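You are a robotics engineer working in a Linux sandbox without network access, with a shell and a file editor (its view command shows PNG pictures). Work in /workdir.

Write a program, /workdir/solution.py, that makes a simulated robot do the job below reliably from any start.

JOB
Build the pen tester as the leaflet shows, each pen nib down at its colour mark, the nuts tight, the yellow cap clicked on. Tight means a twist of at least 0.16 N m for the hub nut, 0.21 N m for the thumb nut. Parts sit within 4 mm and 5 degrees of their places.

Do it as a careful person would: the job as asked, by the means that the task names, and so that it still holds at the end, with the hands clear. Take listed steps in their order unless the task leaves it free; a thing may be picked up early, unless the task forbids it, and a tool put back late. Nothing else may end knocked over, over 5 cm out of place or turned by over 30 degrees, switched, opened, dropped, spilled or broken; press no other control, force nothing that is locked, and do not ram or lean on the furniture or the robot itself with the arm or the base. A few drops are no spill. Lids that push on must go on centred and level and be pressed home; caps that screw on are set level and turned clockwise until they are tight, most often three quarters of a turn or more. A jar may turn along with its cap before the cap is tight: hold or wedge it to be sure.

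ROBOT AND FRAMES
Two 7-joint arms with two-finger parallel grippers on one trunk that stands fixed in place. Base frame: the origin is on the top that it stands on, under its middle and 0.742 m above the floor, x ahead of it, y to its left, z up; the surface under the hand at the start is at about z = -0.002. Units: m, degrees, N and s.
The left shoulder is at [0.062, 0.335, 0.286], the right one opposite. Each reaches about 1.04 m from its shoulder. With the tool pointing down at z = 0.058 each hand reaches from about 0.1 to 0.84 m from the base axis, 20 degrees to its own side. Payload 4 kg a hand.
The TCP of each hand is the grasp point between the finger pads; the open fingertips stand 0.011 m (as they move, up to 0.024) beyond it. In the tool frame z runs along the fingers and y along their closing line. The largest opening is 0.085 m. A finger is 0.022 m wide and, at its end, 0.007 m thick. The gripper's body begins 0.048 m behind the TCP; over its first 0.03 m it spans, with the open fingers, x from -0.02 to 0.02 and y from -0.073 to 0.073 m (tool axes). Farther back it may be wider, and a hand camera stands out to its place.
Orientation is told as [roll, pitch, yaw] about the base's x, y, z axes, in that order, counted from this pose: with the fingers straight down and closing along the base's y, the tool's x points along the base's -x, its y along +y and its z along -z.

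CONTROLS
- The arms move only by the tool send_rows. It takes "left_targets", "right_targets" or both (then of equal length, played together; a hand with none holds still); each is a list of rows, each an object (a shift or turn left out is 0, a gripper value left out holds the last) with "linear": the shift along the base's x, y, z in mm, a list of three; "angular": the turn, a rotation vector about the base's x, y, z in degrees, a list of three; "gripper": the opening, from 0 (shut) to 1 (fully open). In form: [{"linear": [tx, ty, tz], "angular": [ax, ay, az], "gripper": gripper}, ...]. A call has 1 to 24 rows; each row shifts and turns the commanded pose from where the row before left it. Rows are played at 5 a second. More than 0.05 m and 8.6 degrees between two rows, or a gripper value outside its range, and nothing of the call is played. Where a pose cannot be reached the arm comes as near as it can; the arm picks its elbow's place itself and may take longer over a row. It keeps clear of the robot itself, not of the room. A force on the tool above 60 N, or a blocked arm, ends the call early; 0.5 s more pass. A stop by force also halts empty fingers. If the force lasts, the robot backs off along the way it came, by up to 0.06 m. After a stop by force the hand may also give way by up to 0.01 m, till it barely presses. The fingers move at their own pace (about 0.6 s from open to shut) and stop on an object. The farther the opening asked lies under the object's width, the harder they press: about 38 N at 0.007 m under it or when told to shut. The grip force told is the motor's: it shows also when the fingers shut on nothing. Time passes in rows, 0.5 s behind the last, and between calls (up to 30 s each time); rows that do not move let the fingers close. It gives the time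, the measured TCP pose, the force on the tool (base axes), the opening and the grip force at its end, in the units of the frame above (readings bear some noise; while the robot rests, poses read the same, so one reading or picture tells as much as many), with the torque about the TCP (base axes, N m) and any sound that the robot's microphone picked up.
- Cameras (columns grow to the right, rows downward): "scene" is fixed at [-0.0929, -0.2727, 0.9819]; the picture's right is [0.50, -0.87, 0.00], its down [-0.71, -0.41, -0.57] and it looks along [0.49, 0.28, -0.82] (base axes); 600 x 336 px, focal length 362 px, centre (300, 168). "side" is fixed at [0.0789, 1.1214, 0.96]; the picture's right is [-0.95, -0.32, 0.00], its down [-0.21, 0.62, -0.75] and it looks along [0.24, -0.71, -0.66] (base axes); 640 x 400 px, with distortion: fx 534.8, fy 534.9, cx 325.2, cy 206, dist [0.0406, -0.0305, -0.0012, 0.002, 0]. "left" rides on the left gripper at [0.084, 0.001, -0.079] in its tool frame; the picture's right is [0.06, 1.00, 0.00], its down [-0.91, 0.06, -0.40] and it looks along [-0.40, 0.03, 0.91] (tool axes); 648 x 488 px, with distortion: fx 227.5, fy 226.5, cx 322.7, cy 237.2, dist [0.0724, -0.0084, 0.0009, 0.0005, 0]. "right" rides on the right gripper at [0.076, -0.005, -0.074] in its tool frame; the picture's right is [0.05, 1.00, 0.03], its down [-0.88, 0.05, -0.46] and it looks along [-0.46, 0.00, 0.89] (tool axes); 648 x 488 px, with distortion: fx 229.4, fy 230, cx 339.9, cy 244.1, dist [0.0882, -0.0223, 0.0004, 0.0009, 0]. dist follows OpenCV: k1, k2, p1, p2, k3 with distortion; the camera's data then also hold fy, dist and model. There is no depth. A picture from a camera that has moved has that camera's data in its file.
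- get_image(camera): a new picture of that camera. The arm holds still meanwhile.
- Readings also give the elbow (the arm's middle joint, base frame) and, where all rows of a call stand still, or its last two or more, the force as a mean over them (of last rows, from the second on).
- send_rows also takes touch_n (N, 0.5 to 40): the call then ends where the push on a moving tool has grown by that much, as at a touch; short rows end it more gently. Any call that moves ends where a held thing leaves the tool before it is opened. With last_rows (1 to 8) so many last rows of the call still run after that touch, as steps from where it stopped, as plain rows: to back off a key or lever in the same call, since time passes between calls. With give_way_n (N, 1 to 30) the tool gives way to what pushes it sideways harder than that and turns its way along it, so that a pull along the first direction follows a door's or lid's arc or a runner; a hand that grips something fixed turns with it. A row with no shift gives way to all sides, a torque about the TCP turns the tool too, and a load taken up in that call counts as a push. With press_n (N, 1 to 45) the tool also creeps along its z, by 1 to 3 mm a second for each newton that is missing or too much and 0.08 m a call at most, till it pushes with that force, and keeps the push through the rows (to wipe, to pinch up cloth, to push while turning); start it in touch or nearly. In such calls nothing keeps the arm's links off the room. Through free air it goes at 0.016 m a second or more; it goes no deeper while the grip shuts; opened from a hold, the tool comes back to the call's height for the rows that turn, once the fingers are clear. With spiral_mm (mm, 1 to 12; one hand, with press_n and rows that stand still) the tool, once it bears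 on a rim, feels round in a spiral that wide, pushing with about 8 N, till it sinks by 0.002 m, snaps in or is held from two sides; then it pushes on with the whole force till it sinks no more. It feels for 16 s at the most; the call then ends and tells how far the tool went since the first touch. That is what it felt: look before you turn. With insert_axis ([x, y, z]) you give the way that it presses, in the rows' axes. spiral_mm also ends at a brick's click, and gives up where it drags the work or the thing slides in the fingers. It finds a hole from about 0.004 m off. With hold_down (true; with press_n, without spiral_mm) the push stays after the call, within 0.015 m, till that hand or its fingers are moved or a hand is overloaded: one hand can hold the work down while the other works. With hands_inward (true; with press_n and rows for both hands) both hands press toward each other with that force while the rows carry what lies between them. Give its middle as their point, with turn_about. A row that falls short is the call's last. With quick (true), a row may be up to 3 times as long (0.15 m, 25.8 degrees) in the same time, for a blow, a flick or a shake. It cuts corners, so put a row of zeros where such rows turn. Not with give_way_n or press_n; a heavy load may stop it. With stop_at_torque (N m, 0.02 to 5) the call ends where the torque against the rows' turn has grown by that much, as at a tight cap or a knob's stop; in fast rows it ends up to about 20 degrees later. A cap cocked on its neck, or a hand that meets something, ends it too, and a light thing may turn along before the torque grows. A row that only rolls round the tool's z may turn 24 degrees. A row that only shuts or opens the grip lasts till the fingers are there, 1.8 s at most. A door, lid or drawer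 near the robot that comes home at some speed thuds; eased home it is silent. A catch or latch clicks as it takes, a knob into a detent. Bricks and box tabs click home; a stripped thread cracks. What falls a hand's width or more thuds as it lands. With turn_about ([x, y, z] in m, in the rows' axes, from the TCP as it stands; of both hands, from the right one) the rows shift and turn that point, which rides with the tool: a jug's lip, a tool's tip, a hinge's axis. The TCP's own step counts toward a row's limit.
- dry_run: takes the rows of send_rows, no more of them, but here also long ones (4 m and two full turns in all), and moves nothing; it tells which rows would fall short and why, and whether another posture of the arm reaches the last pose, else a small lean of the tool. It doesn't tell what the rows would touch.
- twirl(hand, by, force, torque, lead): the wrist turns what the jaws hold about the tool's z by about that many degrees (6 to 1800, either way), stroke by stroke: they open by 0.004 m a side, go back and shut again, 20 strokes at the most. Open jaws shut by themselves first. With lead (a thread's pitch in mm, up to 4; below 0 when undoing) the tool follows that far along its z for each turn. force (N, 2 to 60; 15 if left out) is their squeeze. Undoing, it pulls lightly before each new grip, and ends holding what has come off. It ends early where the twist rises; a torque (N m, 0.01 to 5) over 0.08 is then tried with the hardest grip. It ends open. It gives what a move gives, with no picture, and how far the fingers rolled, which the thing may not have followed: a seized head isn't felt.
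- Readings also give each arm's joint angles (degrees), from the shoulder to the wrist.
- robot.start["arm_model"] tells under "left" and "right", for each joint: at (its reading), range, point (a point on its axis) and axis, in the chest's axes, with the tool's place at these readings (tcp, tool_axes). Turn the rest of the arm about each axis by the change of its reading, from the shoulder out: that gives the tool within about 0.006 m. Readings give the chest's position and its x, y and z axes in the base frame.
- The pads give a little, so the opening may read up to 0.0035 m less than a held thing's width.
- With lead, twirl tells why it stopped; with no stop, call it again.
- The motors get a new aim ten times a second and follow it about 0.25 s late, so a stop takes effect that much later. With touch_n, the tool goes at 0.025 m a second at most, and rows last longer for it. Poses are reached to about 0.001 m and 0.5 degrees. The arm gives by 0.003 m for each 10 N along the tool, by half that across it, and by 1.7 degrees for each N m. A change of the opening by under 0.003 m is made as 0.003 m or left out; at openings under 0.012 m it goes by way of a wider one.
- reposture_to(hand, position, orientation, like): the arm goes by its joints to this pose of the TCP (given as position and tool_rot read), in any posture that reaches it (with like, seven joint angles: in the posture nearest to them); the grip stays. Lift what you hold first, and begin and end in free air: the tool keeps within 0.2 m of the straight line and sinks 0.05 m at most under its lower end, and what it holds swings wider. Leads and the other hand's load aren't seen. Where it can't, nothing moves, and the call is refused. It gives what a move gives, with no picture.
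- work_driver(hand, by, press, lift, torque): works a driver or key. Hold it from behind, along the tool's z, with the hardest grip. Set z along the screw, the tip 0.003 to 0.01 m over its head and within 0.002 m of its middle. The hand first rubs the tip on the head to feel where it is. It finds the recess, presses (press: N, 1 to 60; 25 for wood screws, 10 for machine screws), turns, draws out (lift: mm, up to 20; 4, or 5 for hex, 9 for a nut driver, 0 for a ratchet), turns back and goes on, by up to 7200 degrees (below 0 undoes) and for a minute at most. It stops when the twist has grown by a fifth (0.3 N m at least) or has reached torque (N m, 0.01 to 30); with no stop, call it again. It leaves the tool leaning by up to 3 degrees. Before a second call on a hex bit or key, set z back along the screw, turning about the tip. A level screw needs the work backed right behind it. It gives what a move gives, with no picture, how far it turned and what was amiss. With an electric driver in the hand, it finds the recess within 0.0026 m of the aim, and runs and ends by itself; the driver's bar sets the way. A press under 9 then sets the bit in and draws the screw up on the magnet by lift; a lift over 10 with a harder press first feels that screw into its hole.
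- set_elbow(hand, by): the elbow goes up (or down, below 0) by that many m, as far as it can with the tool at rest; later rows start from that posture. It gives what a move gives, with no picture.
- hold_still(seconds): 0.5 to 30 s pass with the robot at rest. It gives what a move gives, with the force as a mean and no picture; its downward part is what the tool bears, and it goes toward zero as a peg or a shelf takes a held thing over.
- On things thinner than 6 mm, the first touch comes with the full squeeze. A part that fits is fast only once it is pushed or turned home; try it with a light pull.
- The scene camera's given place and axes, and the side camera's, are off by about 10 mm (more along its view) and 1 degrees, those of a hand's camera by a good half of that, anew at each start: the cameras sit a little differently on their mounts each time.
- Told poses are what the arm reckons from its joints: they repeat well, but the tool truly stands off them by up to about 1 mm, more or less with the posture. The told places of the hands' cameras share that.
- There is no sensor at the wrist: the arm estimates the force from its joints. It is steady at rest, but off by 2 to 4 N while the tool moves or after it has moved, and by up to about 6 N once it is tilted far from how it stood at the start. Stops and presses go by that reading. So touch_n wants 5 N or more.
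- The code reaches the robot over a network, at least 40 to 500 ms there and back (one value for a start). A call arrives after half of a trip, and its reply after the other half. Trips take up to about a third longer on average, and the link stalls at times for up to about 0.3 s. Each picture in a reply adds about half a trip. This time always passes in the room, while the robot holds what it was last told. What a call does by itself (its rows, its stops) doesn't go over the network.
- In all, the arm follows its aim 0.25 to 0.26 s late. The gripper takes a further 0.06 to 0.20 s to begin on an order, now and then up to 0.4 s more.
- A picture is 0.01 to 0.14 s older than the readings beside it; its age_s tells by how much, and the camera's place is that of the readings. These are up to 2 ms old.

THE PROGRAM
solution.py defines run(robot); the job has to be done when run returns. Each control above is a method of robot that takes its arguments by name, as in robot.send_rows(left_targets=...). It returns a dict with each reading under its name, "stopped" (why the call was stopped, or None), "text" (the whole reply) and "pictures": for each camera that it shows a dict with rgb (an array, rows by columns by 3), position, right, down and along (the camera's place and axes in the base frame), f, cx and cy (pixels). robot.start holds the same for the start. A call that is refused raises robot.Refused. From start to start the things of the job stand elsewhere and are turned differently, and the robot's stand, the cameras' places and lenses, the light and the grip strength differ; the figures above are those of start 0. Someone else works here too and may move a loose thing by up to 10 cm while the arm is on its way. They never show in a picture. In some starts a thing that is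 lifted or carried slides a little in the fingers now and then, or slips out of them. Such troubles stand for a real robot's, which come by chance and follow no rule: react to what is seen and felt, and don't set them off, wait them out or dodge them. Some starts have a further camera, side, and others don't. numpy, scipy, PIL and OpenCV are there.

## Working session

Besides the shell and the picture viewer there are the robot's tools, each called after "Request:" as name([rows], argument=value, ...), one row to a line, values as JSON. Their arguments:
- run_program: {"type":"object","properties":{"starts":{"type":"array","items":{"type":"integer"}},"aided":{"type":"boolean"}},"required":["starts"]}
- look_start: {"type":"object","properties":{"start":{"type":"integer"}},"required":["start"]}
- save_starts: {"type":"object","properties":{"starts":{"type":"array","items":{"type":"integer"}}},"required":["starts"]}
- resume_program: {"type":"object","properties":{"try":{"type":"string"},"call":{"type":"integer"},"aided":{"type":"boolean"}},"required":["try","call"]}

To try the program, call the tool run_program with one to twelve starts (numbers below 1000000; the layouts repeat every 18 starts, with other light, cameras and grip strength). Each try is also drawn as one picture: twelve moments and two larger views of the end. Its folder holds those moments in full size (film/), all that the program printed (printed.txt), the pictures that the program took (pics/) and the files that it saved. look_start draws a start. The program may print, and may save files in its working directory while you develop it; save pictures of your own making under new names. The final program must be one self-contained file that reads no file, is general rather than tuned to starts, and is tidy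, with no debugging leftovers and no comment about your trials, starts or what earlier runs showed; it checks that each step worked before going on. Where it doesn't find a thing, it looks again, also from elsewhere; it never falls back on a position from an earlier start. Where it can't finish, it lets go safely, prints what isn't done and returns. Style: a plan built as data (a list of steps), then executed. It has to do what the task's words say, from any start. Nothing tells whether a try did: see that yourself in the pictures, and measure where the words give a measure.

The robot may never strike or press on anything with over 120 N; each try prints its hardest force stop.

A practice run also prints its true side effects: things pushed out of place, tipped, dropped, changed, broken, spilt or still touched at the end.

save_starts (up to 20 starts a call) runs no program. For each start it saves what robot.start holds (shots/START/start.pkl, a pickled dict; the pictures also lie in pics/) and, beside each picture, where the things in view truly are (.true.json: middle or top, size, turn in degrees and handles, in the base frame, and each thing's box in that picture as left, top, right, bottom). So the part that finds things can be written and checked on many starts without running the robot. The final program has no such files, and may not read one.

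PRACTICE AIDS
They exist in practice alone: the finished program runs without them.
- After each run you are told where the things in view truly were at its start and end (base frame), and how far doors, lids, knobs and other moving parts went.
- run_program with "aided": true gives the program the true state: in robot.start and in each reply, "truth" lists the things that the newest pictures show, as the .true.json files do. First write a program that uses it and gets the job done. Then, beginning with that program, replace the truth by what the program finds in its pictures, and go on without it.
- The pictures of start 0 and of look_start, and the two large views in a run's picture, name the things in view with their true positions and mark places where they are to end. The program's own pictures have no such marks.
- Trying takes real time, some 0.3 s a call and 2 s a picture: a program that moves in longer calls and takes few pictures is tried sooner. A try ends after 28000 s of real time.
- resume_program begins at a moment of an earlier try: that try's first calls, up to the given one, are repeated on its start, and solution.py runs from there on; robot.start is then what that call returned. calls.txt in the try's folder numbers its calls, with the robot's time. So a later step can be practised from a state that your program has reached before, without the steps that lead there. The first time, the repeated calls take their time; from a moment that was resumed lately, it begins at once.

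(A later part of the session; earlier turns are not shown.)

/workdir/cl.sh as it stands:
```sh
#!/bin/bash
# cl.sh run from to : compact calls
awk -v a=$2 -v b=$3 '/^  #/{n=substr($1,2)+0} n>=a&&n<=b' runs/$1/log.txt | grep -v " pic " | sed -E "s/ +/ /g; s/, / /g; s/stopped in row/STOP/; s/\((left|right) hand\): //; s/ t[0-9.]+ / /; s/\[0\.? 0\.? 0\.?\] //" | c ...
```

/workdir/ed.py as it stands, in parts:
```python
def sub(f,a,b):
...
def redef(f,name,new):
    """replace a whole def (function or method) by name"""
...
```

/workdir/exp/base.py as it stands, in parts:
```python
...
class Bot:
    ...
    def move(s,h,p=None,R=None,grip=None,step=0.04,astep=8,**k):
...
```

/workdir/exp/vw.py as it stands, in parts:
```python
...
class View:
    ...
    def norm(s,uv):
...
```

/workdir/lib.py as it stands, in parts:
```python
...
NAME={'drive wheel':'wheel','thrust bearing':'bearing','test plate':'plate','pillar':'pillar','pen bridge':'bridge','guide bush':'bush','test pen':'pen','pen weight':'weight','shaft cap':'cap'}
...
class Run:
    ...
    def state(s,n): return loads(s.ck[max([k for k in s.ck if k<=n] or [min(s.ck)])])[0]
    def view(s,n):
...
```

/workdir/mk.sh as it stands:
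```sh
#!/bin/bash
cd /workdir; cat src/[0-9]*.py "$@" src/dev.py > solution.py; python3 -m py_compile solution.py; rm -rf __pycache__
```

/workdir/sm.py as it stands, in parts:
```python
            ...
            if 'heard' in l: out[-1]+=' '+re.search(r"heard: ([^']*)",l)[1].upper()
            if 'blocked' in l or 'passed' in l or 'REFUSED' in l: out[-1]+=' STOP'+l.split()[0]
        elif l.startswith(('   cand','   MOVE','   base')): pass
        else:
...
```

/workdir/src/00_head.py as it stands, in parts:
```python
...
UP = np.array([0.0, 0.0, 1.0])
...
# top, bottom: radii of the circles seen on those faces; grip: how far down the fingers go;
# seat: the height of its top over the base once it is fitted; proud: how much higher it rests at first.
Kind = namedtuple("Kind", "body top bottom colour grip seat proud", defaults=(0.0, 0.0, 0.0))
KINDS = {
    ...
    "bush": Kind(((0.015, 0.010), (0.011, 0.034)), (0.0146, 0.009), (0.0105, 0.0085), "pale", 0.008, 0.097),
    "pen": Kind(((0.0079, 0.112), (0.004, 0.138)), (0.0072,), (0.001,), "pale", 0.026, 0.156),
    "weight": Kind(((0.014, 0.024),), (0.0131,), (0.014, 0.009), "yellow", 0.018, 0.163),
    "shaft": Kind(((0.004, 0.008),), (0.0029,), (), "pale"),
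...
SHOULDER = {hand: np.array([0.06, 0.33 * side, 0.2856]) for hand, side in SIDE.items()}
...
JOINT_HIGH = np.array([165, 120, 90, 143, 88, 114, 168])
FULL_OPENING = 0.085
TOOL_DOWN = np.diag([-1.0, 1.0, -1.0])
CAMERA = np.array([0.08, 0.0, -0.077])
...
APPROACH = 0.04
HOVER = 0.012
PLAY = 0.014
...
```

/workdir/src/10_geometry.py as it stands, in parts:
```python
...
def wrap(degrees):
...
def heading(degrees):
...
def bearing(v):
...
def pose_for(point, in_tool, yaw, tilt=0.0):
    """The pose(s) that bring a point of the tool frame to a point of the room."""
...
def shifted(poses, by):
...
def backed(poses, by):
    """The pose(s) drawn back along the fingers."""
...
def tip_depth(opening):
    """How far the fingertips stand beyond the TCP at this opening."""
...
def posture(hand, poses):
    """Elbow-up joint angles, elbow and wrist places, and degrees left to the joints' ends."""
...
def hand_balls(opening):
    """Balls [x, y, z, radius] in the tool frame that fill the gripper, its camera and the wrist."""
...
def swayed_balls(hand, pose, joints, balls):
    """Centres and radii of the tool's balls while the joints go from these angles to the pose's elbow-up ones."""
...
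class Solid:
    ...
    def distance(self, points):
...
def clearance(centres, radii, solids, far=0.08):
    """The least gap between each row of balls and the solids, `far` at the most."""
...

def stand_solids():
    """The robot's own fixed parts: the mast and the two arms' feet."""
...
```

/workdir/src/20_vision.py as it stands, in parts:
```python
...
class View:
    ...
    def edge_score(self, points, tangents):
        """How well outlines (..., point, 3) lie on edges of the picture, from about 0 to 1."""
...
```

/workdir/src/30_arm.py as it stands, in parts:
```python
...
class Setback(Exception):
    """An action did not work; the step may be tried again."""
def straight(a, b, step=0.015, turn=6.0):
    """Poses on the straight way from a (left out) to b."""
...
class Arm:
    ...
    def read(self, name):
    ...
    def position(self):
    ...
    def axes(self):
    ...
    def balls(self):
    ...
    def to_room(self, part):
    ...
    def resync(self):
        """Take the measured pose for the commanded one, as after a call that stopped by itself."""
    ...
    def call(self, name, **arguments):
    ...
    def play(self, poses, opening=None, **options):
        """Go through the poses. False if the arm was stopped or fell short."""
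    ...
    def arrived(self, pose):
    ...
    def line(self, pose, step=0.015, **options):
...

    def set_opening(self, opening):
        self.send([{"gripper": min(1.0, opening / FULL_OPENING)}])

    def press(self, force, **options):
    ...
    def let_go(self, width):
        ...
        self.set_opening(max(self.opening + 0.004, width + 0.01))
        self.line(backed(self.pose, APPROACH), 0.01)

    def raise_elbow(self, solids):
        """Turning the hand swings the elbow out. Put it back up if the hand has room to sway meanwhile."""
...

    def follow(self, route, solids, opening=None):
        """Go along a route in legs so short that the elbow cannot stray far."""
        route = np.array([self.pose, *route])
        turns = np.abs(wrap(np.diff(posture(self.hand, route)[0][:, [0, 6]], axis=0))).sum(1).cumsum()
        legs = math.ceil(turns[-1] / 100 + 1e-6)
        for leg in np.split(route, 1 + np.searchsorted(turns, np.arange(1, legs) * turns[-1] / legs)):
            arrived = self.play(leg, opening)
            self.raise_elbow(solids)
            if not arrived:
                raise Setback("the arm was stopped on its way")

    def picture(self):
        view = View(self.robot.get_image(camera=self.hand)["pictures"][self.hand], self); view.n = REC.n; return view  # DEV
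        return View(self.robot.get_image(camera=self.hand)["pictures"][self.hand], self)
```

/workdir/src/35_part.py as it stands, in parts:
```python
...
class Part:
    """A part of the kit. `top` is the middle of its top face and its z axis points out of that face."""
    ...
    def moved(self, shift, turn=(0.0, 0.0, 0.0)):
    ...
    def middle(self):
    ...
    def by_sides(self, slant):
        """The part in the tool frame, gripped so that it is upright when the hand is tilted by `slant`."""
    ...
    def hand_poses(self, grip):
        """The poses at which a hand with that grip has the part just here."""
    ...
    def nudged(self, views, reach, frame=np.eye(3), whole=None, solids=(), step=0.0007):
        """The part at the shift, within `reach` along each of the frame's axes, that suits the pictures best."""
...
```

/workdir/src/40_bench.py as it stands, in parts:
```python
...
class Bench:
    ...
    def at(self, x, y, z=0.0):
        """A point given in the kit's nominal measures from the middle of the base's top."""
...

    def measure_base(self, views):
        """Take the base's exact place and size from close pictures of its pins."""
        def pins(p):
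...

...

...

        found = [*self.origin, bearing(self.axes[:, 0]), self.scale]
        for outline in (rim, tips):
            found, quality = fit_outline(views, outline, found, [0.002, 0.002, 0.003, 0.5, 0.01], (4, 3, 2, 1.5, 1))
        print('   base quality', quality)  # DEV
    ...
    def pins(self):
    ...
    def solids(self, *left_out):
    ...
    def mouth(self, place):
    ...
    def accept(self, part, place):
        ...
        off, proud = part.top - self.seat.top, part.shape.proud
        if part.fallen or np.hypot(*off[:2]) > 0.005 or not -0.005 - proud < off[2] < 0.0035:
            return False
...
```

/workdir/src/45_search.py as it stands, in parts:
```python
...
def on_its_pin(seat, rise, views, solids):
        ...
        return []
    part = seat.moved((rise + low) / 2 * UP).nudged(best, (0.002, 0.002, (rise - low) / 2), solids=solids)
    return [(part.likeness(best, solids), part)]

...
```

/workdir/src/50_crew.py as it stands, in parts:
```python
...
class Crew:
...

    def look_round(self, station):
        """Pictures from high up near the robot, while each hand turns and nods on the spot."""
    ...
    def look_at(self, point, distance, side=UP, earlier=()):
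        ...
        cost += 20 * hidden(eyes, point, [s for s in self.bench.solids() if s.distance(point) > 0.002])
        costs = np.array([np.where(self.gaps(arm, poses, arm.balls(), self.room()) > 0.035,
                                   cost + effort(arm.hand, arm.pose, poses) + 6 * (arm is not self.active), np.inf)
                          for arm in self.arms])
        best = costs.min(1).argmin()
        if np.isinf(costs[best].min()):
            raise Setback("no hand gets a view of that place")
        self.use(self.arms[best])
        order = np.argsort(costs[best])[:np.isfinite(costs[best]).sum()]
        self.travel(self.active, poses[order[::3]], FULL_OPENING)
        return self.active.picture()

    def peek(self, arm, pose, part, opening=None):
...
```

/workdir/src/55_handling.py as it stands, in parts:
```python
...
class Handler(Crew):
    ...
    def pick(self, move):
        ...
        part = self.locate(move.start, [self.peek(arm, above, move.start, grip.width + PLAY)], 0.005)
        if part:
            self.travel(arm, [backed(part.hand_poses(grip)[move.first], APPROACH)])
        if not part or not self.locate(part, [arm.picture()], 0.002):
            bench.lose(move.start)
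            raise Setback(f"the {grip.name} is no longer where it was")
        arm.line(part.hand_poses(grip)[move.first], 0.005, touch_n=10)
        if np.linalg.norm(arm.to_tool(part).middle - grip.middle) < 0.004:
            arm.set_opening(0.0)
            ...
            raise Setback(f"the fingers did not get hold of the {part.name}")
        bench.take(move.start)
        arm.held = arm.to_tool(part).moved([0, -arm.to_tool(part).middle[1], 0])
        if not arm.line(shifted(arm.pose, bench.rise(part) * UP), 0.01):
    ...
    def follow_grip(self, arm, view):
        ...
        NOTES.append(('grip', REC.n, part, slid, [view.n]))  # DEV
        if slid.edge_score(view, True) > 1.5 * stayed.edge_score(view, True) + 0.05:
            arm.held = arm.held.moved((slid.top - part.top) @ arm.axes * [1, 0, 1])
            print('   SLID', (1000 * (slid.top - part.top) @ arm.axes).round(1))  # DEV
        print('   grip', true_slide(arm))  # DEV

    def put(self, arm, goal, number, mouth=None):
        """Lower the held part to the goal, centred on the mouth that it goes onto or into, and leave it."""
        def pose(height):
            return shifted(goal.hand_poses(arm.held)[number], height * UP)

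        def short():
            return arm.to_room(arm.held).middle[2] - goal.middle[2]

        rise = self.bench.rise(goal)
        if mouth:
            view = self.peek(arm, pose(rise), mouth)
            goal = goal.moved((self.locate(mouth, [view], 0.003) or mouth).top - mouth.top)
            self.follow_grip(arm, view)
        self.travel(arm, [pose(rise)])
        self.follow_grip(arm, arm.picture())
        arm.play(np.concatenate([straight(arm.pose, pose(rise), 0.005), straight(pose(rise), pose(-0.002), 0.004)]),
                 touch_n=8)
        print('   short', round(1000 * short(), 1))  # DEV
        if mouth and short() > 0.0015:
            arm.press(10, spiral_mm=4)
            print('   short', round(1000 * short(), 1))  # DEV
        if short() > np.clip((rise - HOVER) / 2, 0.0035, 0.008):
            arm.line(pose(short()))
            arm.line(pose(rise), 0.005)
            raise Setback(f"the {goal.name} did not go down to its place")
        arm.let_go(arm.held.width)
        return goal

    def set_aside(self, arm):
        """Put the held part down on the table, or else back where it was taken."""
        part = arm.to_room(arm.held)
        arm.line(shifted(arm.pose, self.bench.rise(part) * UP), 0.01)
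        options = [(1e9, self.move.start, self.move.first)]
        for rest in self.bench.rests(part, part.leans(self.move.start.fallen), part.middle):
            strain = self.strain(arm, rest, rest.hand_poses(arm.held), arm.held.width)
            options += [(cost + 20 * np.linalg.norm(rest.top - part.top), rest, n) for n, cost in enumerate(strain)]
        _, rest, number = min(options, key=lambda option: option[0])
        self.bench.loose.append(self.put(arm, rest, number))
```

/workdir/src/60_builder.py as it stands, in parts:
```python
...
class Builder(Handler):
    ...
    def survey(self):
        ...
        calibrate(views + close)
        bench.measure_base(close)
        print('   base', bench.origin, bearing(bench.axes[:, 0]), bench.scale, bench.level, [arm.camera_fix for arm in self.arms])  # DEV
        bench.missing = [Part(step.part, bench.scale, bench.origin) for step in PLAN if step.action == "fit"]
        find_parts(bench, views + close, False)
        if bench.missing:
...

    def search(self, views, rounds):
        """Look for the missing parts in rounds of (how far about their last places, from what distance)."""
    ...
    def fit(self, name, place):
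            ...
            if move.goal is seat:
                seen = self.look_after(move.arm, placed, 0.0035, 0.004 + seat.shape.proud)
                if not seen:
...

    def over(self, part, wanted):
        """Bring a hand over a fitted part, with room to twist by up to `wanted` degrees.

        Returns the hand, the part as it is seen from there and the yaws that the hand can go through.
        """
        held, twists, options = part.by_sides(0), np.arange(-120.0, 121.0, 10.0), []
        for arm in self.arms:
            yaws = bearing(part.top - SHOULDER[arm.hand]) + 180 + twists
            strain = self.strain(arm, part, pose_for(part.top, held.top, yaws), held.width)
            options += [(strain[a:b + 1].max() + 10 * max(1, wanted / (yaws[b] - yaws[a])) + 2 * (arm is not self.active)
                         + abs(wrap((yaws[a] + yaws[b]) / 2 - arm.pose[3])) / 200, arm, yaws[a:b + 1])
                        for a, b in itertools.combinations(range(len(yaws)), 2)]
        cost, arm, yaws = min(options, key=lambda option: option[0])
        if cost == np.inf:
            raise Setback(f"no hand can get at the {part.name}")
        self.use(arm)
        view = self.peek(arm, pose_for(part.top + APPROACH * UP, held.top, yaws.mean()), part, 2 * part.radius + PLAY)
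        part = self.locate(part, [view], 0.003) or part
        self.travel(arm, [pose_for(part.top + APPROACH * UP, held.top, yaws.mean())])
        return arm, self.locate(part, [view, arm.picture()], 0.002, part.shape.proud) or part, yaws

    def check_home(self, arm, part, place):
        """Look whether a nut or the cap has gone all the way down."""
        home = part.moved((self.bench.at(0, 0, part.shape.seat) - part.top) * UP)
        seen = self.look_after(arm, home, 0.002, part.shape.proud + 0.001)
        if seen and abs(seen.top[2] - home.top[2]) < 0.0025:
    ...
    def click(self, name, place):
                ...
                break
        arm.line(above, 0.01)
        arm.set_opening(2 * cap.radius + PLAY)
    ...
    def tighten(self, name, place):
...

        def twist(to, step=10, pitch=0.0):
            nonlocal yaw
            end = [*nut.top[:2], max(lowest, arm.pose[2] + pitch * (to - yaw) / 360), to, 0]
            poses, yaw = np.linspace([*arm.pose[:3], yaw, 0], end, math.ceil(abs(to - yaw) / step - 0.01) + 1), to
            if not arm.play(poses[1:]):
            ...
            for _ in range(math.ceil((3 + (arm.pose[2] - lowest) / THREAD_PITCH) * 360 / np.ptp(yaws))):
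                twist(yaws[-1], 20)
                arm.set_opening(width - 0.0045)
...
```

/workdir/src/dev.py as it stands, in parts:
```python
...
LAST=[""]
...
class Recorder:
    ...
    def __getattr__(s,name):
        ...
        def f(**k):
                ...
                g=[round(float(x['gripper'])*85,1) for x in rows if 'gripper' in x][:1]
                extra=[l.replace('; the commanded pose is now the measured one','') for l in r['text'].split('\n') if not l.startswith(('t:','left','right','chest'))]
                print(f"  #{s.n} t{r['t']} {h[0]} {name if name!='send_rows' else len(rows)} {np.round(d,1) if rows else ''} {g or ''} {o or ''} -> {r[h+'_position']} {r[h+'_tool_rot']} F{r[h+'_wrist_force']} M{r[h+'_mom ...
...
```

```bash
cd /workdir && ls runs | tr '\n' ' '; for d in runs/01[345]_*; do echo $d $(grep -h "   base" $d/log.txt | tr -s ' ' | cut -c1-260); done; cat elb.py; grep -n "true\|truth" runs/015_start34/printed.txt | head -3; ls runs/015_start34
```

```text
002_start0 004_start3 005_start16 005_start17 005_start3 005_start9 006_start3 007_start3 008_start3 009_start3 010_start3 011_start18 011_start19 011_start20 011_start23 011_start34 012_start18 012_start20 012_start27 012_start33 012_start34 012_start35 013_start18 013_start3 013_start35 014_start3 014_start33 014_start34 015_start3 015_start33 015_start34 015_start35 runs/013_start18 base [0.3619 0.1524 0.0316] -103.98261928264807 0.9610670390839757 -0.0020603546535037515 [array([-0.0015, 0.0024, 0.0095, 0.0045, -0.0143, 0.0047]), array([ 0.0012, 0.0011, 0.0027, -0.0049, 0.0015, -0.002 ])]
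runs/013_start3 base [0.3279 0.2562 0.0341] -92.41899999223259 1.0811742007266625 -0.0037348310193577594 [array([ 0.0019, 0.0044, -0.0117, 0.0018, 0.0027, -0.0032]), array([-0.0045, 0.0044, -0.0086, -0.0029, 0.0007, 0.0009])]
runs/013_start35 base [ 0.3717 -0.2548 0.0278] -77.60931641185387 1.0642753871693142 -0.009457503367055736 [array([0.0033, 0.0028, 0.0024, 0.0006, 0.0031, 0.0015]), array([ 0.0041, -0.0008, -0.0032, -0.0013, 0.01 , 0.0054])]
runs/014_start3 base quality 0.4377713884626116 base [0.3277 0.2562 0.0336] -92.11014783357383 1.0829503055709948 -0.004306271679993277 [array([ 0.0017, 0.004 , -0.0116, 0.0013, 0.0029, -0.0029]), array([-0.0042, 0.0045, -0.0082, -0.0023, 0.0006, 0.0005])]
runs/014_start33 base quality 0.49172053140155664 base [ 0.2916 -0.2142 0.0286] -98.48697341964177 0.9336529247621069 -0.004063413402026119 [array([-0.0024, 0.0015, 0.0013, -0.0088, 0.0036, -0.004 ]), array([-0.0004, -0.0003, -0.002 , -0.0074, 0.0064, -0.0041])]
runs/014_start34 base quality 0.47161472204959753 base [0.3213 0.1624 0.0279] -136.7732571038253 0.9778990827541979 -0.0063438346209216435 [array([ 0.0008, -0.0008, 0.0023, 0.0053, 0.0066, -0.0056]), array([0.0024, 0.0018, 0.0041, 0.0002, 0.0015, 0.001 ])]
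runs/015_start3 base quality 0.4062857443456492 base [0.3278 0.2565 0.0329] -92.29782725804608 1.0832325611580773 -0.004998436634309322 [array([ 0.0021, 0.0042, -0.0115, 0.0016, 0.002 , -0.0027]), array([-0.0045, 0.005 , -0.008 , -0.0015, 0.0007, 0.0004])]
runs/015_start33 base quality 0.559290074159639 base [ 0.2911 -0.2146 0.0291] -98.19702308266378 0.9305519214494957 -0.0035170423688967653 [array([-0.0027, 0.0013, 0.0015, -0.0089, 0.004 , -0.0036]), array([-0.0009, 0.0003, -0.0017, -0.0056, 0.0067, -0.0043])]
runs/015_start34 base quality 0.5636011257977552 base [0.3207 0.1628 0.0295] -136.7436658830593 0.9775198965124113 -0.00468896842122575 [array([ 0.0009, -0.0005, 0.002 , 0.0054, 0.0068, -0.0054]), array([ 0.0029, 0.0023, 0.0034, -0. , 0.0002, 0.0011])]
runs/015_start35 base quality 0.608672665878081 base [ 0.3721 -0.2552 0.0281] -77.57867242265486 1.0648899791083422 -0.009145665359979415 [array([ 0.0034, 0.0022, 0.0021, -0.0001, 0.003 , 0.0015]), array([ 0.0044, -0.0008, -0.0036, -0.0014, 0.0093, 0.0058])]
from lib import *
for d in sys.argv[1:]:
    R=Run(d); B=R.state(1e9).bench; fx=B.fixtures(); sol=fx[:3]+B.leaflet+stand_solids()[3:5]
    steps={n:loads(b)[1] for n,b in R.ck.items()}; out={}; worst=[]
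    for i,(n,k,r) in enumerate(R.log):
        if n!='send_rows' or not isinstance(r,dict): continue
        h='left' if 'left_targets' in k else 'right'; a=R.arms[h]; a.reply=r; a.resync()
        q,e,_,_=posture(h,a.pose); st=np.linalg.norm(e-a.read('elbow'))
        c=max([c for c in steps if c<i] or [0]); s=PLAN[steps.get(c,0)]
        key=(s.action,c if s.action=='tighten' else 0); out.setdefault(key,[]).append(st)
        ds=[x.distance(a.read('elbow')) for x in sol]; worst.append((round(float(min(ds)),3),i,int(np.argmin(ds)),round(float(st),2)))
    print(d,{k:np.percentile(v,[50,90,100]).round(2).tolist() for k,v in out.items()}); print('  nearest',sorted(worst)[:4])
calls.txt
ckpt.pkl
film
film.png
log.pkl
log.txt
notes.pkl
pics
printed.txt
solution.py
```

```bash
cd /workdir && cat > lv.py <<'E'
"""level and scale: measured against truth"""
from lib import *
for d in sys.argv[1:]:
    R=Run(d); B=R.state(0).bench; n0=min(R.ck); T={}
    for n in R.ns:
        if n<n0:
            for t in R.log[n][2].get('truth') or []: T[t['name'],tuple(np.round(t['centre'],2))]=t
    T=list(T.values()); br=[t for t in T if t['name']=='pen bridge'][0]; sc=max(br['size'])/0.286
    lv=[t['centre'][2]-Part(NAME[t['name']],sc,[0,0,0]).height/2 for t in T if t['name'] in NAME and NAME[t['name']] not in('pen',)]
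    print(d,'scale %.4f true %.4f'%(B.scale,sc),'level %.1f true %.1f'%(1000*B.level,1000*np.mean(lv)),'err %.1f'%(1000*(B.level-np.mean(lv))))
E
python3 lv.py $(ls runs | grep -E "^01[345]_") 2>&1 | tail -20
```

```text
013_start18 scale 0.9611 true 0.9580 level -2.1 true -1.8 err -0.3
013_start3 scale 1.0812 true 1.0769 level -3.7 true -3.6 err -0.1
013_start35 scale 1.0643 true 1.0629 level -9.5 true -9.0 err -0.5
014_start3 scale 1.0830 true 1.0769 level -4.3 true -3.6 err -0.7
014_start33 scale 0.9337 true 0.9301 level -4.1 true -3.5 err -0.6
014_start34 scale 0.9779 true 0.9825 level -6.3 true -7.1 err 0.8
015_start3 scale 1.0832 true 1.0769 level -5.0 true -3.6 err -1.4
015_start33 scale 0.9306 true 0.9301 level -3.5 true -3.5 err -0.0
015_start34 scale 0.9775 true 0.9825 level -4.7 true -7.1 err 2.4
015_start35 scale 1.0649 true 1.0629 level -9.1 true -9.0 err -0.1
```

```bash
cd /workdir && cat > tmp.py <<'E'
from lib import *
for d in ['015_start3','015_start33','015_start34','015_start35']:
    R=Run(d); B=R.state(0).bench
    i=next(i for i,l in enumerate(R.log) if l[1].get('press_n')==6); h='left' if 'left_targets' in R.log[i][1] else 'right'
    j=max(k for k in range(i,i+6) if 'press_n' in R.log[k][1])
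    caps=[[t['centre'][2]+0.008*B.scale for t in R.log[n][2]['truth'] if t['name']=='shaft cap'] for n in (max(n for n in R.ns if n<i-4),min(n for n in R.ns if n>j+3))]
    print(d,h,[round(1000*(R.log[k][2][h+'_position'][2]-tip_depth(0)),1) for k in range(i-1,j+1)],R.log[i-1][2][h+'_wrist_force'],'true',caps,'model',B.at(0,0,0.0432)[2])
R=Run('015_start34'); V=[R.view(n) for n in R.ns if n<=min(R.ck)][-4:]; B=R.state(0).bench
cv2.imwrite('/tmp/a.png',np.vstack([np.hstack([v.rgb[...,::-1] for v in V[k:k+2]]) for k in (0,2)]))
E
python3 tmp.py; python3 sm.py 015_start34:'thumb|bush' | cut -c1-300
```

```text
015_start3 right [80.9, 80.7, 79.7] [1.4, -0.5, 1.4] true [[np.float64(0.08166586048926461)], [np.float64(0.08066586048926461)]] model 0.07971034964825233
015_start33 left [69.4, 69.3, 68.0] [-0.5, 0.1, 2.4] true [[np.float64(0.06944441537159597)], [np.float64(0.06844441537159597)]] model 0.06925211788845381
015_start34 right [70.4, 70.3, 70.0, 69.0] [0.0, 0.4, 3.4] true [[np.float64(0.07082015917209929)], [np.float64(0.06982015917209929)]] model 0.07175308748604482
015_start35 right [74.4, 74.3, 73.1] [0.1, 0.9, 1.9] true [[np.float64(0.07451911983286674)], [np.float64(0.07351911983286674)]] model 0.07412873100629294
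## 015_start34
thumb nut @444: c28.1 L[0.4 1.5 -0.] 0.51 L[-0.7 -0.9 -0.] 0.41 L[0.9 0.4 0.] 0.49 grip grip s2.9 SPIRAL! s-0.5 L[-0.1 -0.2 2.1] 0.52
tighten thumb nut @472: L[0.1 -0.8 0.] 0.53 L[-0.1 0.1 1.] 0.49 L[0.7 -0.5 -0.3] 0.49
thumb nut @551: c27.3 L[0.7 -1.1 0.] 0.47 L[-0.2 0. -0.] 0.52 fit thumb nut at the right stud: the fingers did not get hold of the thumb nut
thumb nut T1 @559: c27.7 L[0.5 -1.1 0.] 0.44 L[0.1 0.1 -0.] 0.52 fit thumb nut at the right stud: the fingers did not get hold of the thumb nut
thumb nut T2 @573: c28.5 L[0.2 -1.2 -0.] 0.45 L[0.3 -0.7 -0.] 0.51 L[0.2 0.1 0.] 0.49 grip grip s2.8 SPIRAL s2.4 L[0. -0. 2.6] 0.47
tighten thumb nut @603: L[-0.1 0.2 0.] 0.53 L[0.1 -0. -0.8] 0.41 L[0.4 -0.5 0.5] 0.46
bush @705: c104.1 L[0.4 -1.4 -0.] 0.47 L[1.8 1.6 -0.] 0.33 G([-0.2 -0.9 2.5] 87) s0.5 c60.6 L[-1.6 -4.9 -0.] 0.52 fit bush at the green mark: there is no clear way for the arm
bush T1 @732: c59.2 L[-1.7 -4.9 -0.] 0.51 fit bush at the green mark: there is no clear way for the arm
bush T2 @734: c59.5 L[-1.6 -4.9 -0.] 0.52 fit bush at the green mark: there is no clear way for the arm
bush T3 @736: Traceback (most recent call last): File "solution.py" line 1854 in run try: _run(REC) ~~~~^^^^^ File "solution.py" line 1787 in run if not builder.carry_out(step): ~~~~~~~~~~~~~~~~~^^^^^^ File "solution.py" line 1743 in carry_out if self.tries >= 3 or self.tries and "not found" in LAST
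```

View /tmp/a.png

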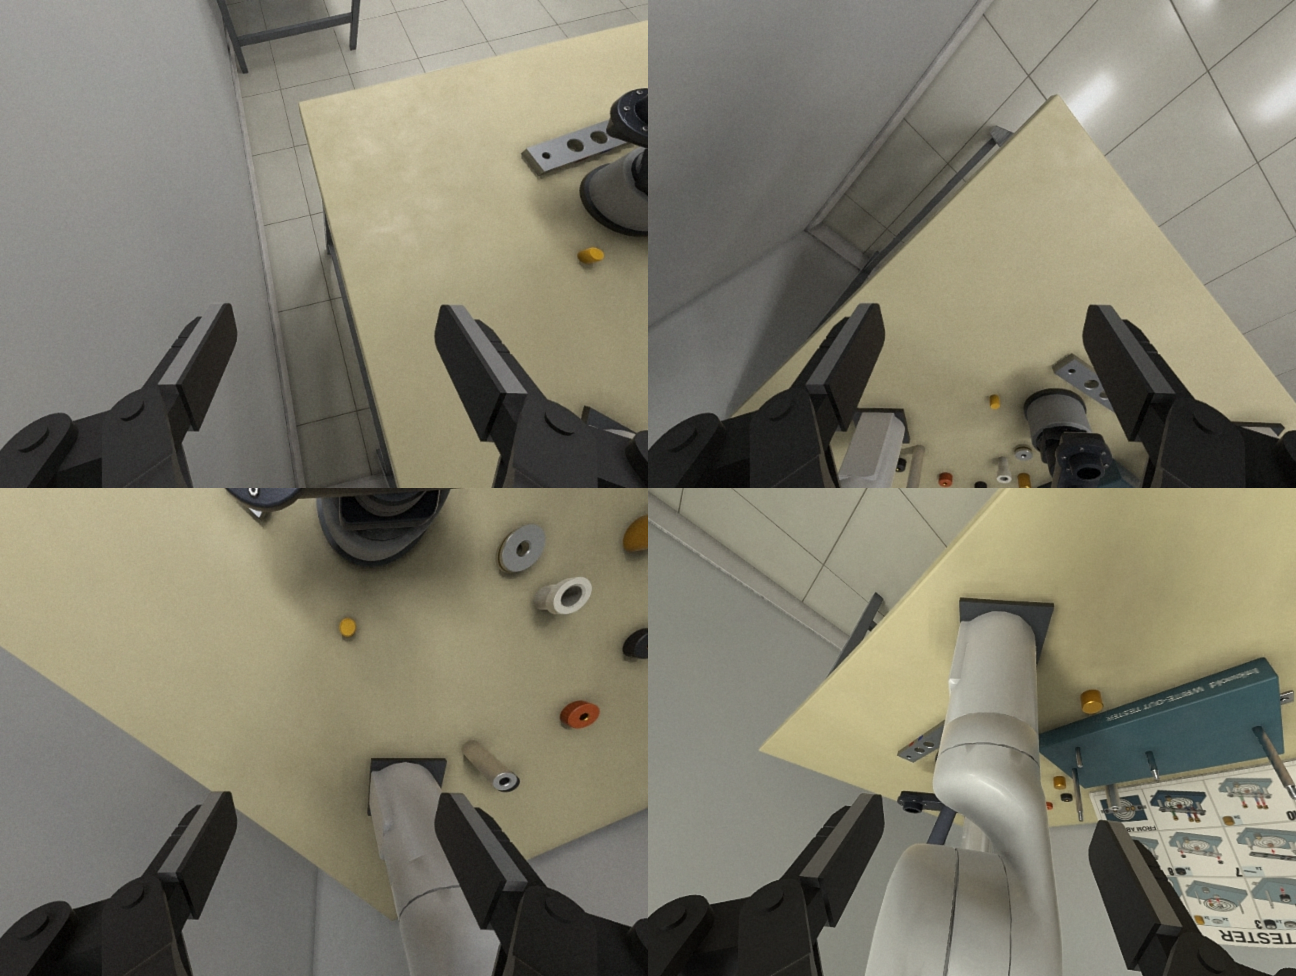

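```bash
cd /workdir && python3 sm.py 015_start34:'survey|bearing' | cut -c1-300; grep -n "cand\|base " runs/015_start34/log.txt | tr -s ' ' | awk '{printf "%s | ", $0} END{print ""}' | cut -c1-3800; ./cl.sh 015_start34 551 559 200
```

```text
## 015_start34
survey @0: STOP#175
bearing @184: c32.2 L[-0.2 0.1 -0.] 0.59 L[0.4 -0.3 -0.] 0.78 L[-0.2 -0.3 0.] 0.39 G([1.2 0.1 2.5] 0) G([1.7 0.2 2.2] 0) s-0.0 L[-0.3 0.3 -1.4] 0.65
98: base quality 0.5636011257977552 | 99: base [0.3207 0.1628 0.0295] -136.7436658830593 0.9775198965124113 -0.00468896842122575 [array([ 0.0009, -0.0005, 0.002 , 0.0054, 0.0068, -0.0054]), array([ 0.0029, 0.0023, 0.0034, -0. , 0.0002, 0.0011])] | 100: cand wheel 0.83 [0.3577 0.4305 0.0079] 0 True True | 101: cand weight 0.74 [0.2031 0.2484 0.007 ] 0 True True | 102: cand plate 0.64 [0.5018 0.6493 0.0065] 0 True True | 103: cand bush 0.61 [ 0.1754 -0.0883 0.012 ] 0 True True | 104: cand bridge 0.59 [-0.034 0.1075 0.0014] 0 True True | 105: cand bridge 0.59 [-0.0341 0.1074 0.0014] 0 False False | 106: cand bearing 0.59 [ 0.1346 -0.0468 0.0012] 0 True True | 107: cand bush 0.58 [0.6291 0.4195 0.0118] 0 True True | 108: cand bearing 0.58 [ 0.1345 -0.0466 0.0011] 0 False False | 109: cand blue pen 0.55 [0.5941 0.2577 0.0669] 0 True True | 110: cand weight 0.51 [0.7002 0.2795 0.0069] 0 True True | 111: cand hub nut 0.51 [ 0.2529 -0.2154 0.0021] 0 True True | 112: cand hub nut 0.47 [ 0.2524 -0.2144 0.0021] 0 False False | 113: cand pillar 0.47 [0.3318 0.002 0.0321] 0 True True | 114: cand red pen 0.46 [0.633 0.2945 0.0669] 0 True True | 115: cand thumb nut 0.46 [ 0.2838 -0.1365 0.0021] 0 True True | 116: cand thumb nut 0.45 [ 0.2841 -0.1373 0.0021] 0 True False | 117: cand green pen 0.45 [0.6718 0.3311 0.067 ] 0 True True | 118: cand pillar 0.44 [ 0.1453 -0.2652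 0.0319] 0 True True | 119: cand cap 0.41 [-0.0245 -0.1078 0.0031] 0 True True | 120: cand thumb nut 0.41 [ 0.2839 -0.138 0.0021] 0 True False | 121: cand weight 0.41 [ 0.2395 -0.04 0.007 ] 0 True True | 122: cand pillar 0.39 [ 0.1447 -0.2637 0.032 ] 0 False False | 123: cand bush 0.38 [0.3589 0.427 0.0119] 0 True False | 124: cand weight 0.38 [ 0.2383 -0.0395 0.007 ] 0 False False | 125: cand plate 0.37 [0.3578 0.4312 0.0071] 0 False False | 126: cand bearing 0.35 [0.3552 0.4382 0.0012] 0 False False | 127: cand pillar 0.35 [ 0.3339 -0.003 0.0322] 0 False False | 128: cand bearing 0.33 [0.0445 0.2017 0.0013] 0 False False | 129: cand bush 0.33 [0.3616 0.4234 0.0119] 0 True False | 130: cand weight 0.37 [0.202 0.2483 0.007 ] 180 False False | 131: cand bridge 0.31 [-0.0301 0.1047 0.0012] 0 False False | 132: cand thumb nut 0.3 [0.3557 0.4376 0.0021] 0 True False | 133: cand cap 0.35 [-0.0244 -0.1064 0.003 ] 180 False False | 134: cand bush 0.35 [0.6264 0.4206 0.0119] 180 True False | 135: cand pillar 0.29 [ 0.1777 -0.0992 0.032 ] 0 False False | 136: cand plate 0.28 [ 0.1369 -0.0519 0.0071] 0 False False | 137: cand weight 0.32 [ 0.2391 -0.0409 0.007 ] 180 False False | 138: cand thumb nut 0.27 [ 0.1973 -0.3129 0.0021] 0 True True | 139: cand pillar 0.27 [0.3664 0.4003 0.032 ] 0 False True | 140: cand weight 0.31 [ 0.2382 -0.0386 0.007 ] 180 False False | 141: cand bridge 0.26 [-0.0392 0.1126 0.0011] 0 False False | 142: cand weight 0.3 [0.7 0.2791 0.0069] 180 False False | 143: cand bush 0.3 [ 0.1777 -0.0876 0.0119] 180 True False | 144: cand bush 0.28 [0.362 0.4287 0.0119] 180 True False | 233: cand thumb nut 0.46 [ 0.197 -0.3128 0.0021] 0 True True | 234: cand thumb nut 0.46 [ 0.1969 -0.3129 0.0021] 0 False False | 235: cand bush 0.43 [0.073 0.0593 0.0087] 80 True True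 | 729: cand thumb nut 0.47 [ 0.197 -0.3127 0.0021] 0 True True | 754: cand thumb nut 0.45 [ 0.1969 -0.3126 0.0021] 0 True True | 
 locate thumb nut [ 0.7 -0.5 -0.3] 0.49
===== Step(action='fit' part='thumb nut' place='right stud') try 0 call 551
 move total 27.3
 MOVE left [ 0.197 -0.3128 0.0225 135. 0. ] 0 [ 0.2317 0.0791 0.1483 -136.7437 0. ] 0
 #552 l 9 [ 8.8 -45.4 -10.5] [42.9] -> [0.3716 0.1361 0.1714] [0.1 3.2 -175.0] F[0.3 1.4 1.5] M0.09 w0.0428 g0.1 q[88 58 104 117 -57 84 27] ['hardest press of base trunk or arm so far: 61 N' 'stops so
 #553 l 16 [-184.1 -397.9 -83.8] [42.9] -> [0.1883 -0.2617 0.0883] [0.1 0.2 135.4] F[0.2 1.4 0.9] M0.0 w0.0428 g0.1 q[90 53 25 68 -22 64 -19] ['hardest press of base trunk or arm so far: 61 N' 'stops 
 locate thumb nut [ 0.7 -1.1 0. ] 0.47
 #555 l 3 [ 7.8 -50.5 -30. ] -> [0.1959 -0.3121 0.0574] [0.1 0.2 135.4] F[-0.2 -0.5 0.7] M0.11 w0.0428 g0.1 q[87 62 24 54 -22 68 -22] ['hardest press of base trunk or arm so far: 61 N' 'stops so far: 
 locate thumb nut [-0.2 0. -0. ] 0.52
 #557 l 8 [ 0. 0. -40.] {'touch_n': 10} -> [0.196 -0.312 0.0174] [0.3 0.2 135.4] F[0.7 0.8 2.4] M0.11 w0.0428 g0.0 q[87 65 25 55 -25 64 -21] ['hardest press of base trunk or arm so far: 61 N' 'stops s
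 #558 l 1 [46.8] -> [0.1962 -0.312 0.0175] [0.3 0.3 135.4] F[0.7 0.7 2.3] M0.11 w0.0468 g0.2 q[87 65 24 55 -25 64 -21] ['hardest press of base trunk or arm so far: 61 N' 'stops so far: 1']
 #559 l 5 [ 0. 0. 40.] -> [0.1963 -0.3119 0.0578] [0.3 0.3 135.4] F[0.6 -0.8 0.0] M-0.13 w0.0468 g0.0 q[87 62 25 54 -24 68 -21] ['hardest press of base trunk or arm so far: 61 N' 'stops so far: 1']
fit thumb nut at the right stud: the fingers did not get hold of the thumb nut
===== Step(action='fit' part='thumb nut' place='right stud') try 1 call 559
```

```bash
cd /workdir && cat > p1.py <<'E'
from ed import *
# kit
sub('00','''# seat: the height of its top over the base once it is fitted; proud: how much higher it rests at first.
Kind = namedtuple("Kind", "body top bottom colour grip seat proud", defaults=(0.0, 0.0, 0.0))''','''# seat: the height of its top over the base once it is fitted; proud: how much higher it rests at first;
# sway: how far it may lean aside there.
Kind = namedtuple("Kind", "body top bottom colour grip seat proud sway", defaults=(0.0, 0.0, 0.0, 0.0))''')
sub('00','"pale", 0.026, 0.156)','"pale", 0.026, 0.156, 0.0, 0.004)')
sub('00','"yellow", 0.018, 0.163)','"yellow", 0.018, 0.1655, 0.0, 0.006)')
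sub('00','FULL_OPENING = 0.085\n','ELBOW_STRAY = 0.00135  # how far the elbow swings out for each degree that the arm or the hand turns\nFULL_OPENING = 0.085\n')
# elbow
sub('10','def stand_solids():','''def elbow_room(hand, poses, solids):
    """How far the elbow may stray at any of these poses."""
    elbows = posture(hand, poses)[1]
    return np.clip(min([np.inf, *(solid.distance(elbows).min() for solid in solids)]) - 0.07, 0.04, 0.2)


def stand_solids():''')
redef('30','raise_elbow','''
    def raise_elbow(self, solids, leeway):
        """Turning swings the elbow out. Past the leeway, put it back up if the hand has room to sway meanwhile."""
        (joints, elbow, _, slack), now = posture(self.hand, self.pose), self.read("joint angles")
        if slack > 0 and (np.abs(joints - now).max() > 30 or np.linalg.norm(elbow - self.read("elbow")) > leeway):
            gaps = clearance(*swayed_balls(self.hand, self.pose, now, self.balls()), solids)
            if gaps.min() > min(0.015, 0.7 * gaps[0]):
                self.call("reposture_to", hand=self.hand, position=self.pose[:3].tolist(), like=joints.tolist(),
                          orientation=[0.0, float(self.pose[4]), float(wrap(self.pose[3]))])
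                if not self.arrived(self.pose):
                    raise Setback("the arm was stopped on its way")
''')
redef('30','follow','''
    def follow(self, route, solids, opening=None):
        """Go along a route in legs so short that the elbow cannot stray into anything."""
        route = np.array([self.pose, *route])
        room = elbow_room(self.hand, route, solids)
        turns = np.abs(wrap(np.diff(posture(self.hand, route)[0][:, [0, 6]], axis=0))).sum(1).cumsum()
        legs = math.ceil(ELBOW_STRAY * turns[-1] / (0.7 * room) + 1e-6)
        for leg in filter(len, np.split(route, 1 + np.searchsorted(turns, np.arange(1, legs) * turns[-1] / legs))):
            self.raise_elbow(solids, room - ELBOW_STRAY * turns[-1] / legs)
            if not self.play(leg, opening):
                raise Setback("the arm was stopped on its way")
        self.raise_elbow(solids, room)
''')
sub('30','''    def set_opening(self, opening):''','''    def glide(self, pose, step=0.01):
        """Go straight to a pose in free air, where the measured pose shows what is commanded."""
        self.line(pose, step)
        self.resync()

    def set_opening(self, opening):''')
sub('30','self.line(backed(self.pose, APPROACH), 0.01)','self.glide(backed(self.pose, APPROACH))')
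# bench
sub('40','''    def measure_base(self, views):
        """Take the base's exact place and size from close pictures of its pins."""''','''    def measure_base(self, views, height=None):
        """Take the base's exact place and size from close pictures of its pins and, if known, its top's height."""''')
sub('40','''        found = [*self.origin, bearing(self.axes[:, 0]), self.scale]
''','''        found = [*self.origin[:2], height or self.origin[2], bearing(self.axes[:, 0]), self.scale]
        spread = [0.002, 0.002, 1e-6 if height else 0.003, 0.5, 0.01]
''')
sub('40','found, [0.002, 0.002, 0.003, 0.5, 0.01], (4','found, spread, (4')
sub('40','np.hypot(*off[:2]) > 0.005 or','np.hypot(*off[:2]) > 0.005 + 2 * part.shape.sway or')
sub('45','''    part = seat.moved((rise + low) / 2 * UP).nudged(best, (0.002, 0.002, (rise - low) / 2), solids=solids)
''','''    aside = 0.002 + seat.shape.sway
    part = seat.moved((rise + low) / 2 * UP).nudged(best, (aside, aside, (rise - low) / 2), solids=solids)
''')
# crew
sub('50','''        costs = np.array([np.where(self.gaps(arm, poses, arm.balls(), self.room()) > 0.035,
                                   cost + effort(arm.hand, arm.pose, poses) + 6 * (arm is not self.active), np.inf)
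                          for arm in self.arms])
        best = costs.min(1).argmin()
        if np.isinf(costs[best].min()):
            raise Setback("no hand gets a view of that place")
        self.use(self.arms[best])
        order = np.argsort(costs[best])[:np.isfinite(costs[best]).sum()]
        self.travel(self.active, poses[order[::3]], FULL_OPENING)
        return self.active.picture()
''','''        return self.send_either(poses, cost, FULL_OPENING).picture()
''')
sub('50','''    def look_round(self, station):''','''    def send_either(self, poses, costs, opening):
        """Bring whichever arm suits best to one of the poses, which have a cost for both arms or for each."""
        costs = costs + [np.where(self.gaps(arm, poses, arm.balls(), self.room()) > 0.035,
                                  effort(arm.hand, arm.pose, poses) + 6 * (arm is not self.active), np.inf)
                         for arm in self.arms]
        best = costs.min(1).argmin()
        if np.isinf(costs[best].min()):
            raise Setback("no hand gets to that place")
        self.use(self.arms[best])
        order = np.argsort(costs[best])[:np.isfinite(costs[best]).sum()]
        self.travel(self.active, poses[order[::3]], opening)
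        return self.active

    def look_round(self, station):''')
# handling
sub('55','''        if part:
            self.travel(arm, [backed(part.hand_poses(grip)[move.first], APPROACH)])
        if not part or not self.locate(part, [arm.picture()], 0.002):
            bench.lose(move.start)
''','''        if part:
            bench.take(move.start)
            bench.loose.append(part)
            self.travel(arm, [backed(part.hand_poses(grip)[move.first], APPROACH)])
        if not part or not self.locate(part, [arm.picture()], 0.002):
            bench.lose(part or move.start)
''')
sub('55','''            bench.lose(move.start)
            arm.let_go''','''            bench.lose(part)
            arm.let_go''')
sub('55','''        bench.take(move.start)
        arm.held =''','''        bench.take(part)
        arm.held =''')
sub('55','''        if slid.edge_score(view, True) > 1.5 * stayed.edge_score(view, True) + 0.05:
            arm.held = arm.held.moved((slid.top - part.top) @ arm.axes * [1, 0, 1])
''','''        sunk = part.top[2] - slid.top[2]
        if sunk > 0.002 and slid.edge_score(view, True) > 1.5 * stayed.edge_score(view, True) + 0.05:
            arm.held = arm.held.moved(-sunk * UP @ arm.axes)
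''')
redef('55','put','''
    def put(self, arm, goal, number, mouth=None):
        """Lower the held part to the goal, centred on the mouth that it goes onto or into, and leave it."""
        def pose(height, aside=0.0):
            return shifted(goal.hand_poses(arm.held)[number], height * UP + aside)

        def short():
            return arm.to_room(arm.held).middle[2] - goal.middle[2]

        def lower(height, aside=0.0):
            near = pose(rise - 0.009, aside)
            arm.glide(pose(rise - 0.007, aside), 0.004)
            arm.play(np.concatenate([straight(arm.pose, near, 0.002), straight(near, pose(height, aside), 0.004)]),
                     touch_n=8)
            print('   short', round(1000 * short(), 1))  # DEV

        rise = self.bench.rise(goal)
        if mouth:
            view = self.peek(arm, pose(rise), mouth)
            goal = goal.moved((self.locate(mouth, [view], 0.003 + mouth.shape.sway) or mouth).top - mouth.top)
            self.follow_grip(arm, view)
        self.travel(arm, [pose(rise)])
        self.follow_grip(arm, arm.picture())
        if mouth and mouth.shape.sway:
            # Rubbing round on a pen would turn the plate under it, so the part is dabbed on.
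            for shift in (0.0, *(0.0015 * heading(np.array([0, 180, 90, 270])))):
                lower(0.001, shift)
                if short() < 0.006:
                    break
                arm.glide(pose(rise, shift))
        else:
            lower(-0.002)
            if mouth and short() > np.clip((rise - HOVER) / 2, 0.0015, 0.004):
                arm.press(10, spiral_mm=4)
                print('   short', round(1000 * short(), 1))  # DEV
        if short() > np.clip((rise - HOVER) / 2, 0.0035, 0.008):
            arm.line(pose(short()))
            arm.glide(pose(rise + 0.005), 0.005)
            raise Setback(f"the {goal.name} did not go down to its place")
        arm.let_go(arm.held.width)
        return goal
''')
# builder
sub('60','''        bench.measure_base(close)
''','''        bench.measure_base(close)
        print('   base0', bench.origin, bearing(bench.axes[:, 0]), bench.scale)  # DEV
        bench.measure_base(close, self.feel_base())
''')
sub('60','''    def search(self, views, rounds):''','''    def feel_base(self):
        """The height of the base's top, from a touch with the closed fingertips."""
        poses = np.concatenate([pose_for(self.bench.at(x, 0, 0.012), tip_depth(0) * UP, np.arange(0, 360, 15))
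                                for x in (-0.05, 0.05)])
        gaps = np.array([self.gaps(arm, poses, hand_balls(0), self.bench.solids()) for arm in self.arms])
        arm = self.send_either(shifted(poses, 0.17 * UP), np.where(gaps > 0.01, 0, np.inf), 0.0)
        above = arm.pose
        arm.line(shifted(above, -0.17 * UP), 0.025)
        arm.line(shifted(above, -0.186 * UP), 0.004, touch_n=6)
        arm.press(6)
        height = arm.position[2] - tip_depth(0)
        arm.glide(above, 0.025)
        if abs(height - self.bench.origin[2]) > 0.006:
            raise Setback("the base was not felt where it was seen")
        return height

    def search(self, views, rounds):''')
sub('60','self.look_after(move.arm, placed, 0.0035, 0.004','self.look_after(move.arm, placed, 0.0035 + seat.shape.sway, 0.004')
redef('60','over','''
    def over(self, part, wanted):
        """Bring a hand over a fitted part, with room to twist by up to `wanted` degrees.

        Returns the hand, the part as it is seen from there and the yaws that the hand can go through.
        """
        held, twists, options = part.by_sides(0), np.arange(-120.0, 121.0, 10.0), []
        for arm in self.arms:
            yaws = bearing(part.top - SHOULDER[arm.hand]) + 180 + twists
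            poses = pose_for(part.top, held.top, yaws)
            strain = self.strain(arm, part, poses, held.width)
            widest = 1.7 * elbow_room(arm.hand, poses, self.room()) / ELBOW_STRAY
            options += [(strain[a:b + 1].max() + 10 * max(1, wanted / (yaws[b] - yaws[a])) + 2 * (arm is not self.active)
                         + abs(wrap((yaws[a] + yaws[b]) / 2 - arm.pose[3])) / 200, arm, yaws[a:b + 1])
                        for a, b in itertools.combinations(range(len(yaws)), 2) if yaws[b] - yaws[a] < widest]
        cost, arm, yaws = min(options, key=lambda option: option[0])
        if cost == np.inf:
            raise Setback(f"no hand can get at the {part.name}")
        self.use(arm)
        view = self.peek(arm, pose_for(part.top + APPROACH * UP, held.top, yaws.mean()), part, 2 * part.radius + PLAY)
        part = self.locate(part, [view], 0.003) or part
        self.travel(arm, [pose_for(part.top + APPROACH * UP, held.top, yaws.mean())])
        arm.raise_elbow(self.room(), 0.02)
        return arm, self.locate(part, [view, arm.picture()], 0.002, part.shape.proud) or part, yaws
''')
sub('60','arm.line(above, 0.01)','arm.glide(above)')
sub('60','def twist(to, step=10, pitch=0.0):','def twist(to, pitch=0.0):')
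sub('60','abs(to - yaw) / step - 0.01','abs(to - yaw) / 10 - 0.01')
sub('60','twist(yaws[-1], 20)','twist(yaws[-1])')
sub('dev',"""if not l.startswith(('t:','left','right','chest'))]""","""if not l.startswith(('t:','left','right','chest','stops so'))]
                extra=[l for l in extra if not l.startswith('hardest') or l not in LAST and not LAST.insert(0,l)]""")
sub('/workdir/sm.py',"""            if 'blocked' in l""","""            if 'leant' in l or 'hardest' in l: out[-1]+=' KNOCK'+l.split()[0]
            if 'blocked' in l""")
sub('/workdir/sm.py',"""        elif l.startswith(('   cand','   MOVE','   base')): pass""","""        elif l.startswith(('   cand','   MOVE','   base','Traceback','  File','    ')): pass""")
E
python3 p1.py && ./mk.sh && cat > tmp.py <<'E'
from lib import *
for d in ['015_start3','015_start34']:
    R=Run(d); E=[]
    for n,k,r in R.log:
        if n=='reposture_to' and isinstance(r,dict):
            a=R.arms[k['hand']]; a.reply=r; a.resync(); E.append(np.linalg.norm(posture(a.hand,a.pose)[1]-a.read('elbow')))
    print(len(E),np.percentile(E,[0,50,90,100]))
E
python3 tmp.py
```

```text
59 [0.0009 0.0061 0.0112 0.0164]
58 [0.0009 0.0071 0.0107 0.0255]
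```

```bash
cd /workdir && python3 - <<'E'
from ed import *
sub('30','if gaps.min() > min(0.015, 0.7 * gaps[0]):','if gaps.min() > np.clip(0.7 * gaps[0], 0.007, 0.015):')
E
./mk.sh
```

```text
(no output)
```

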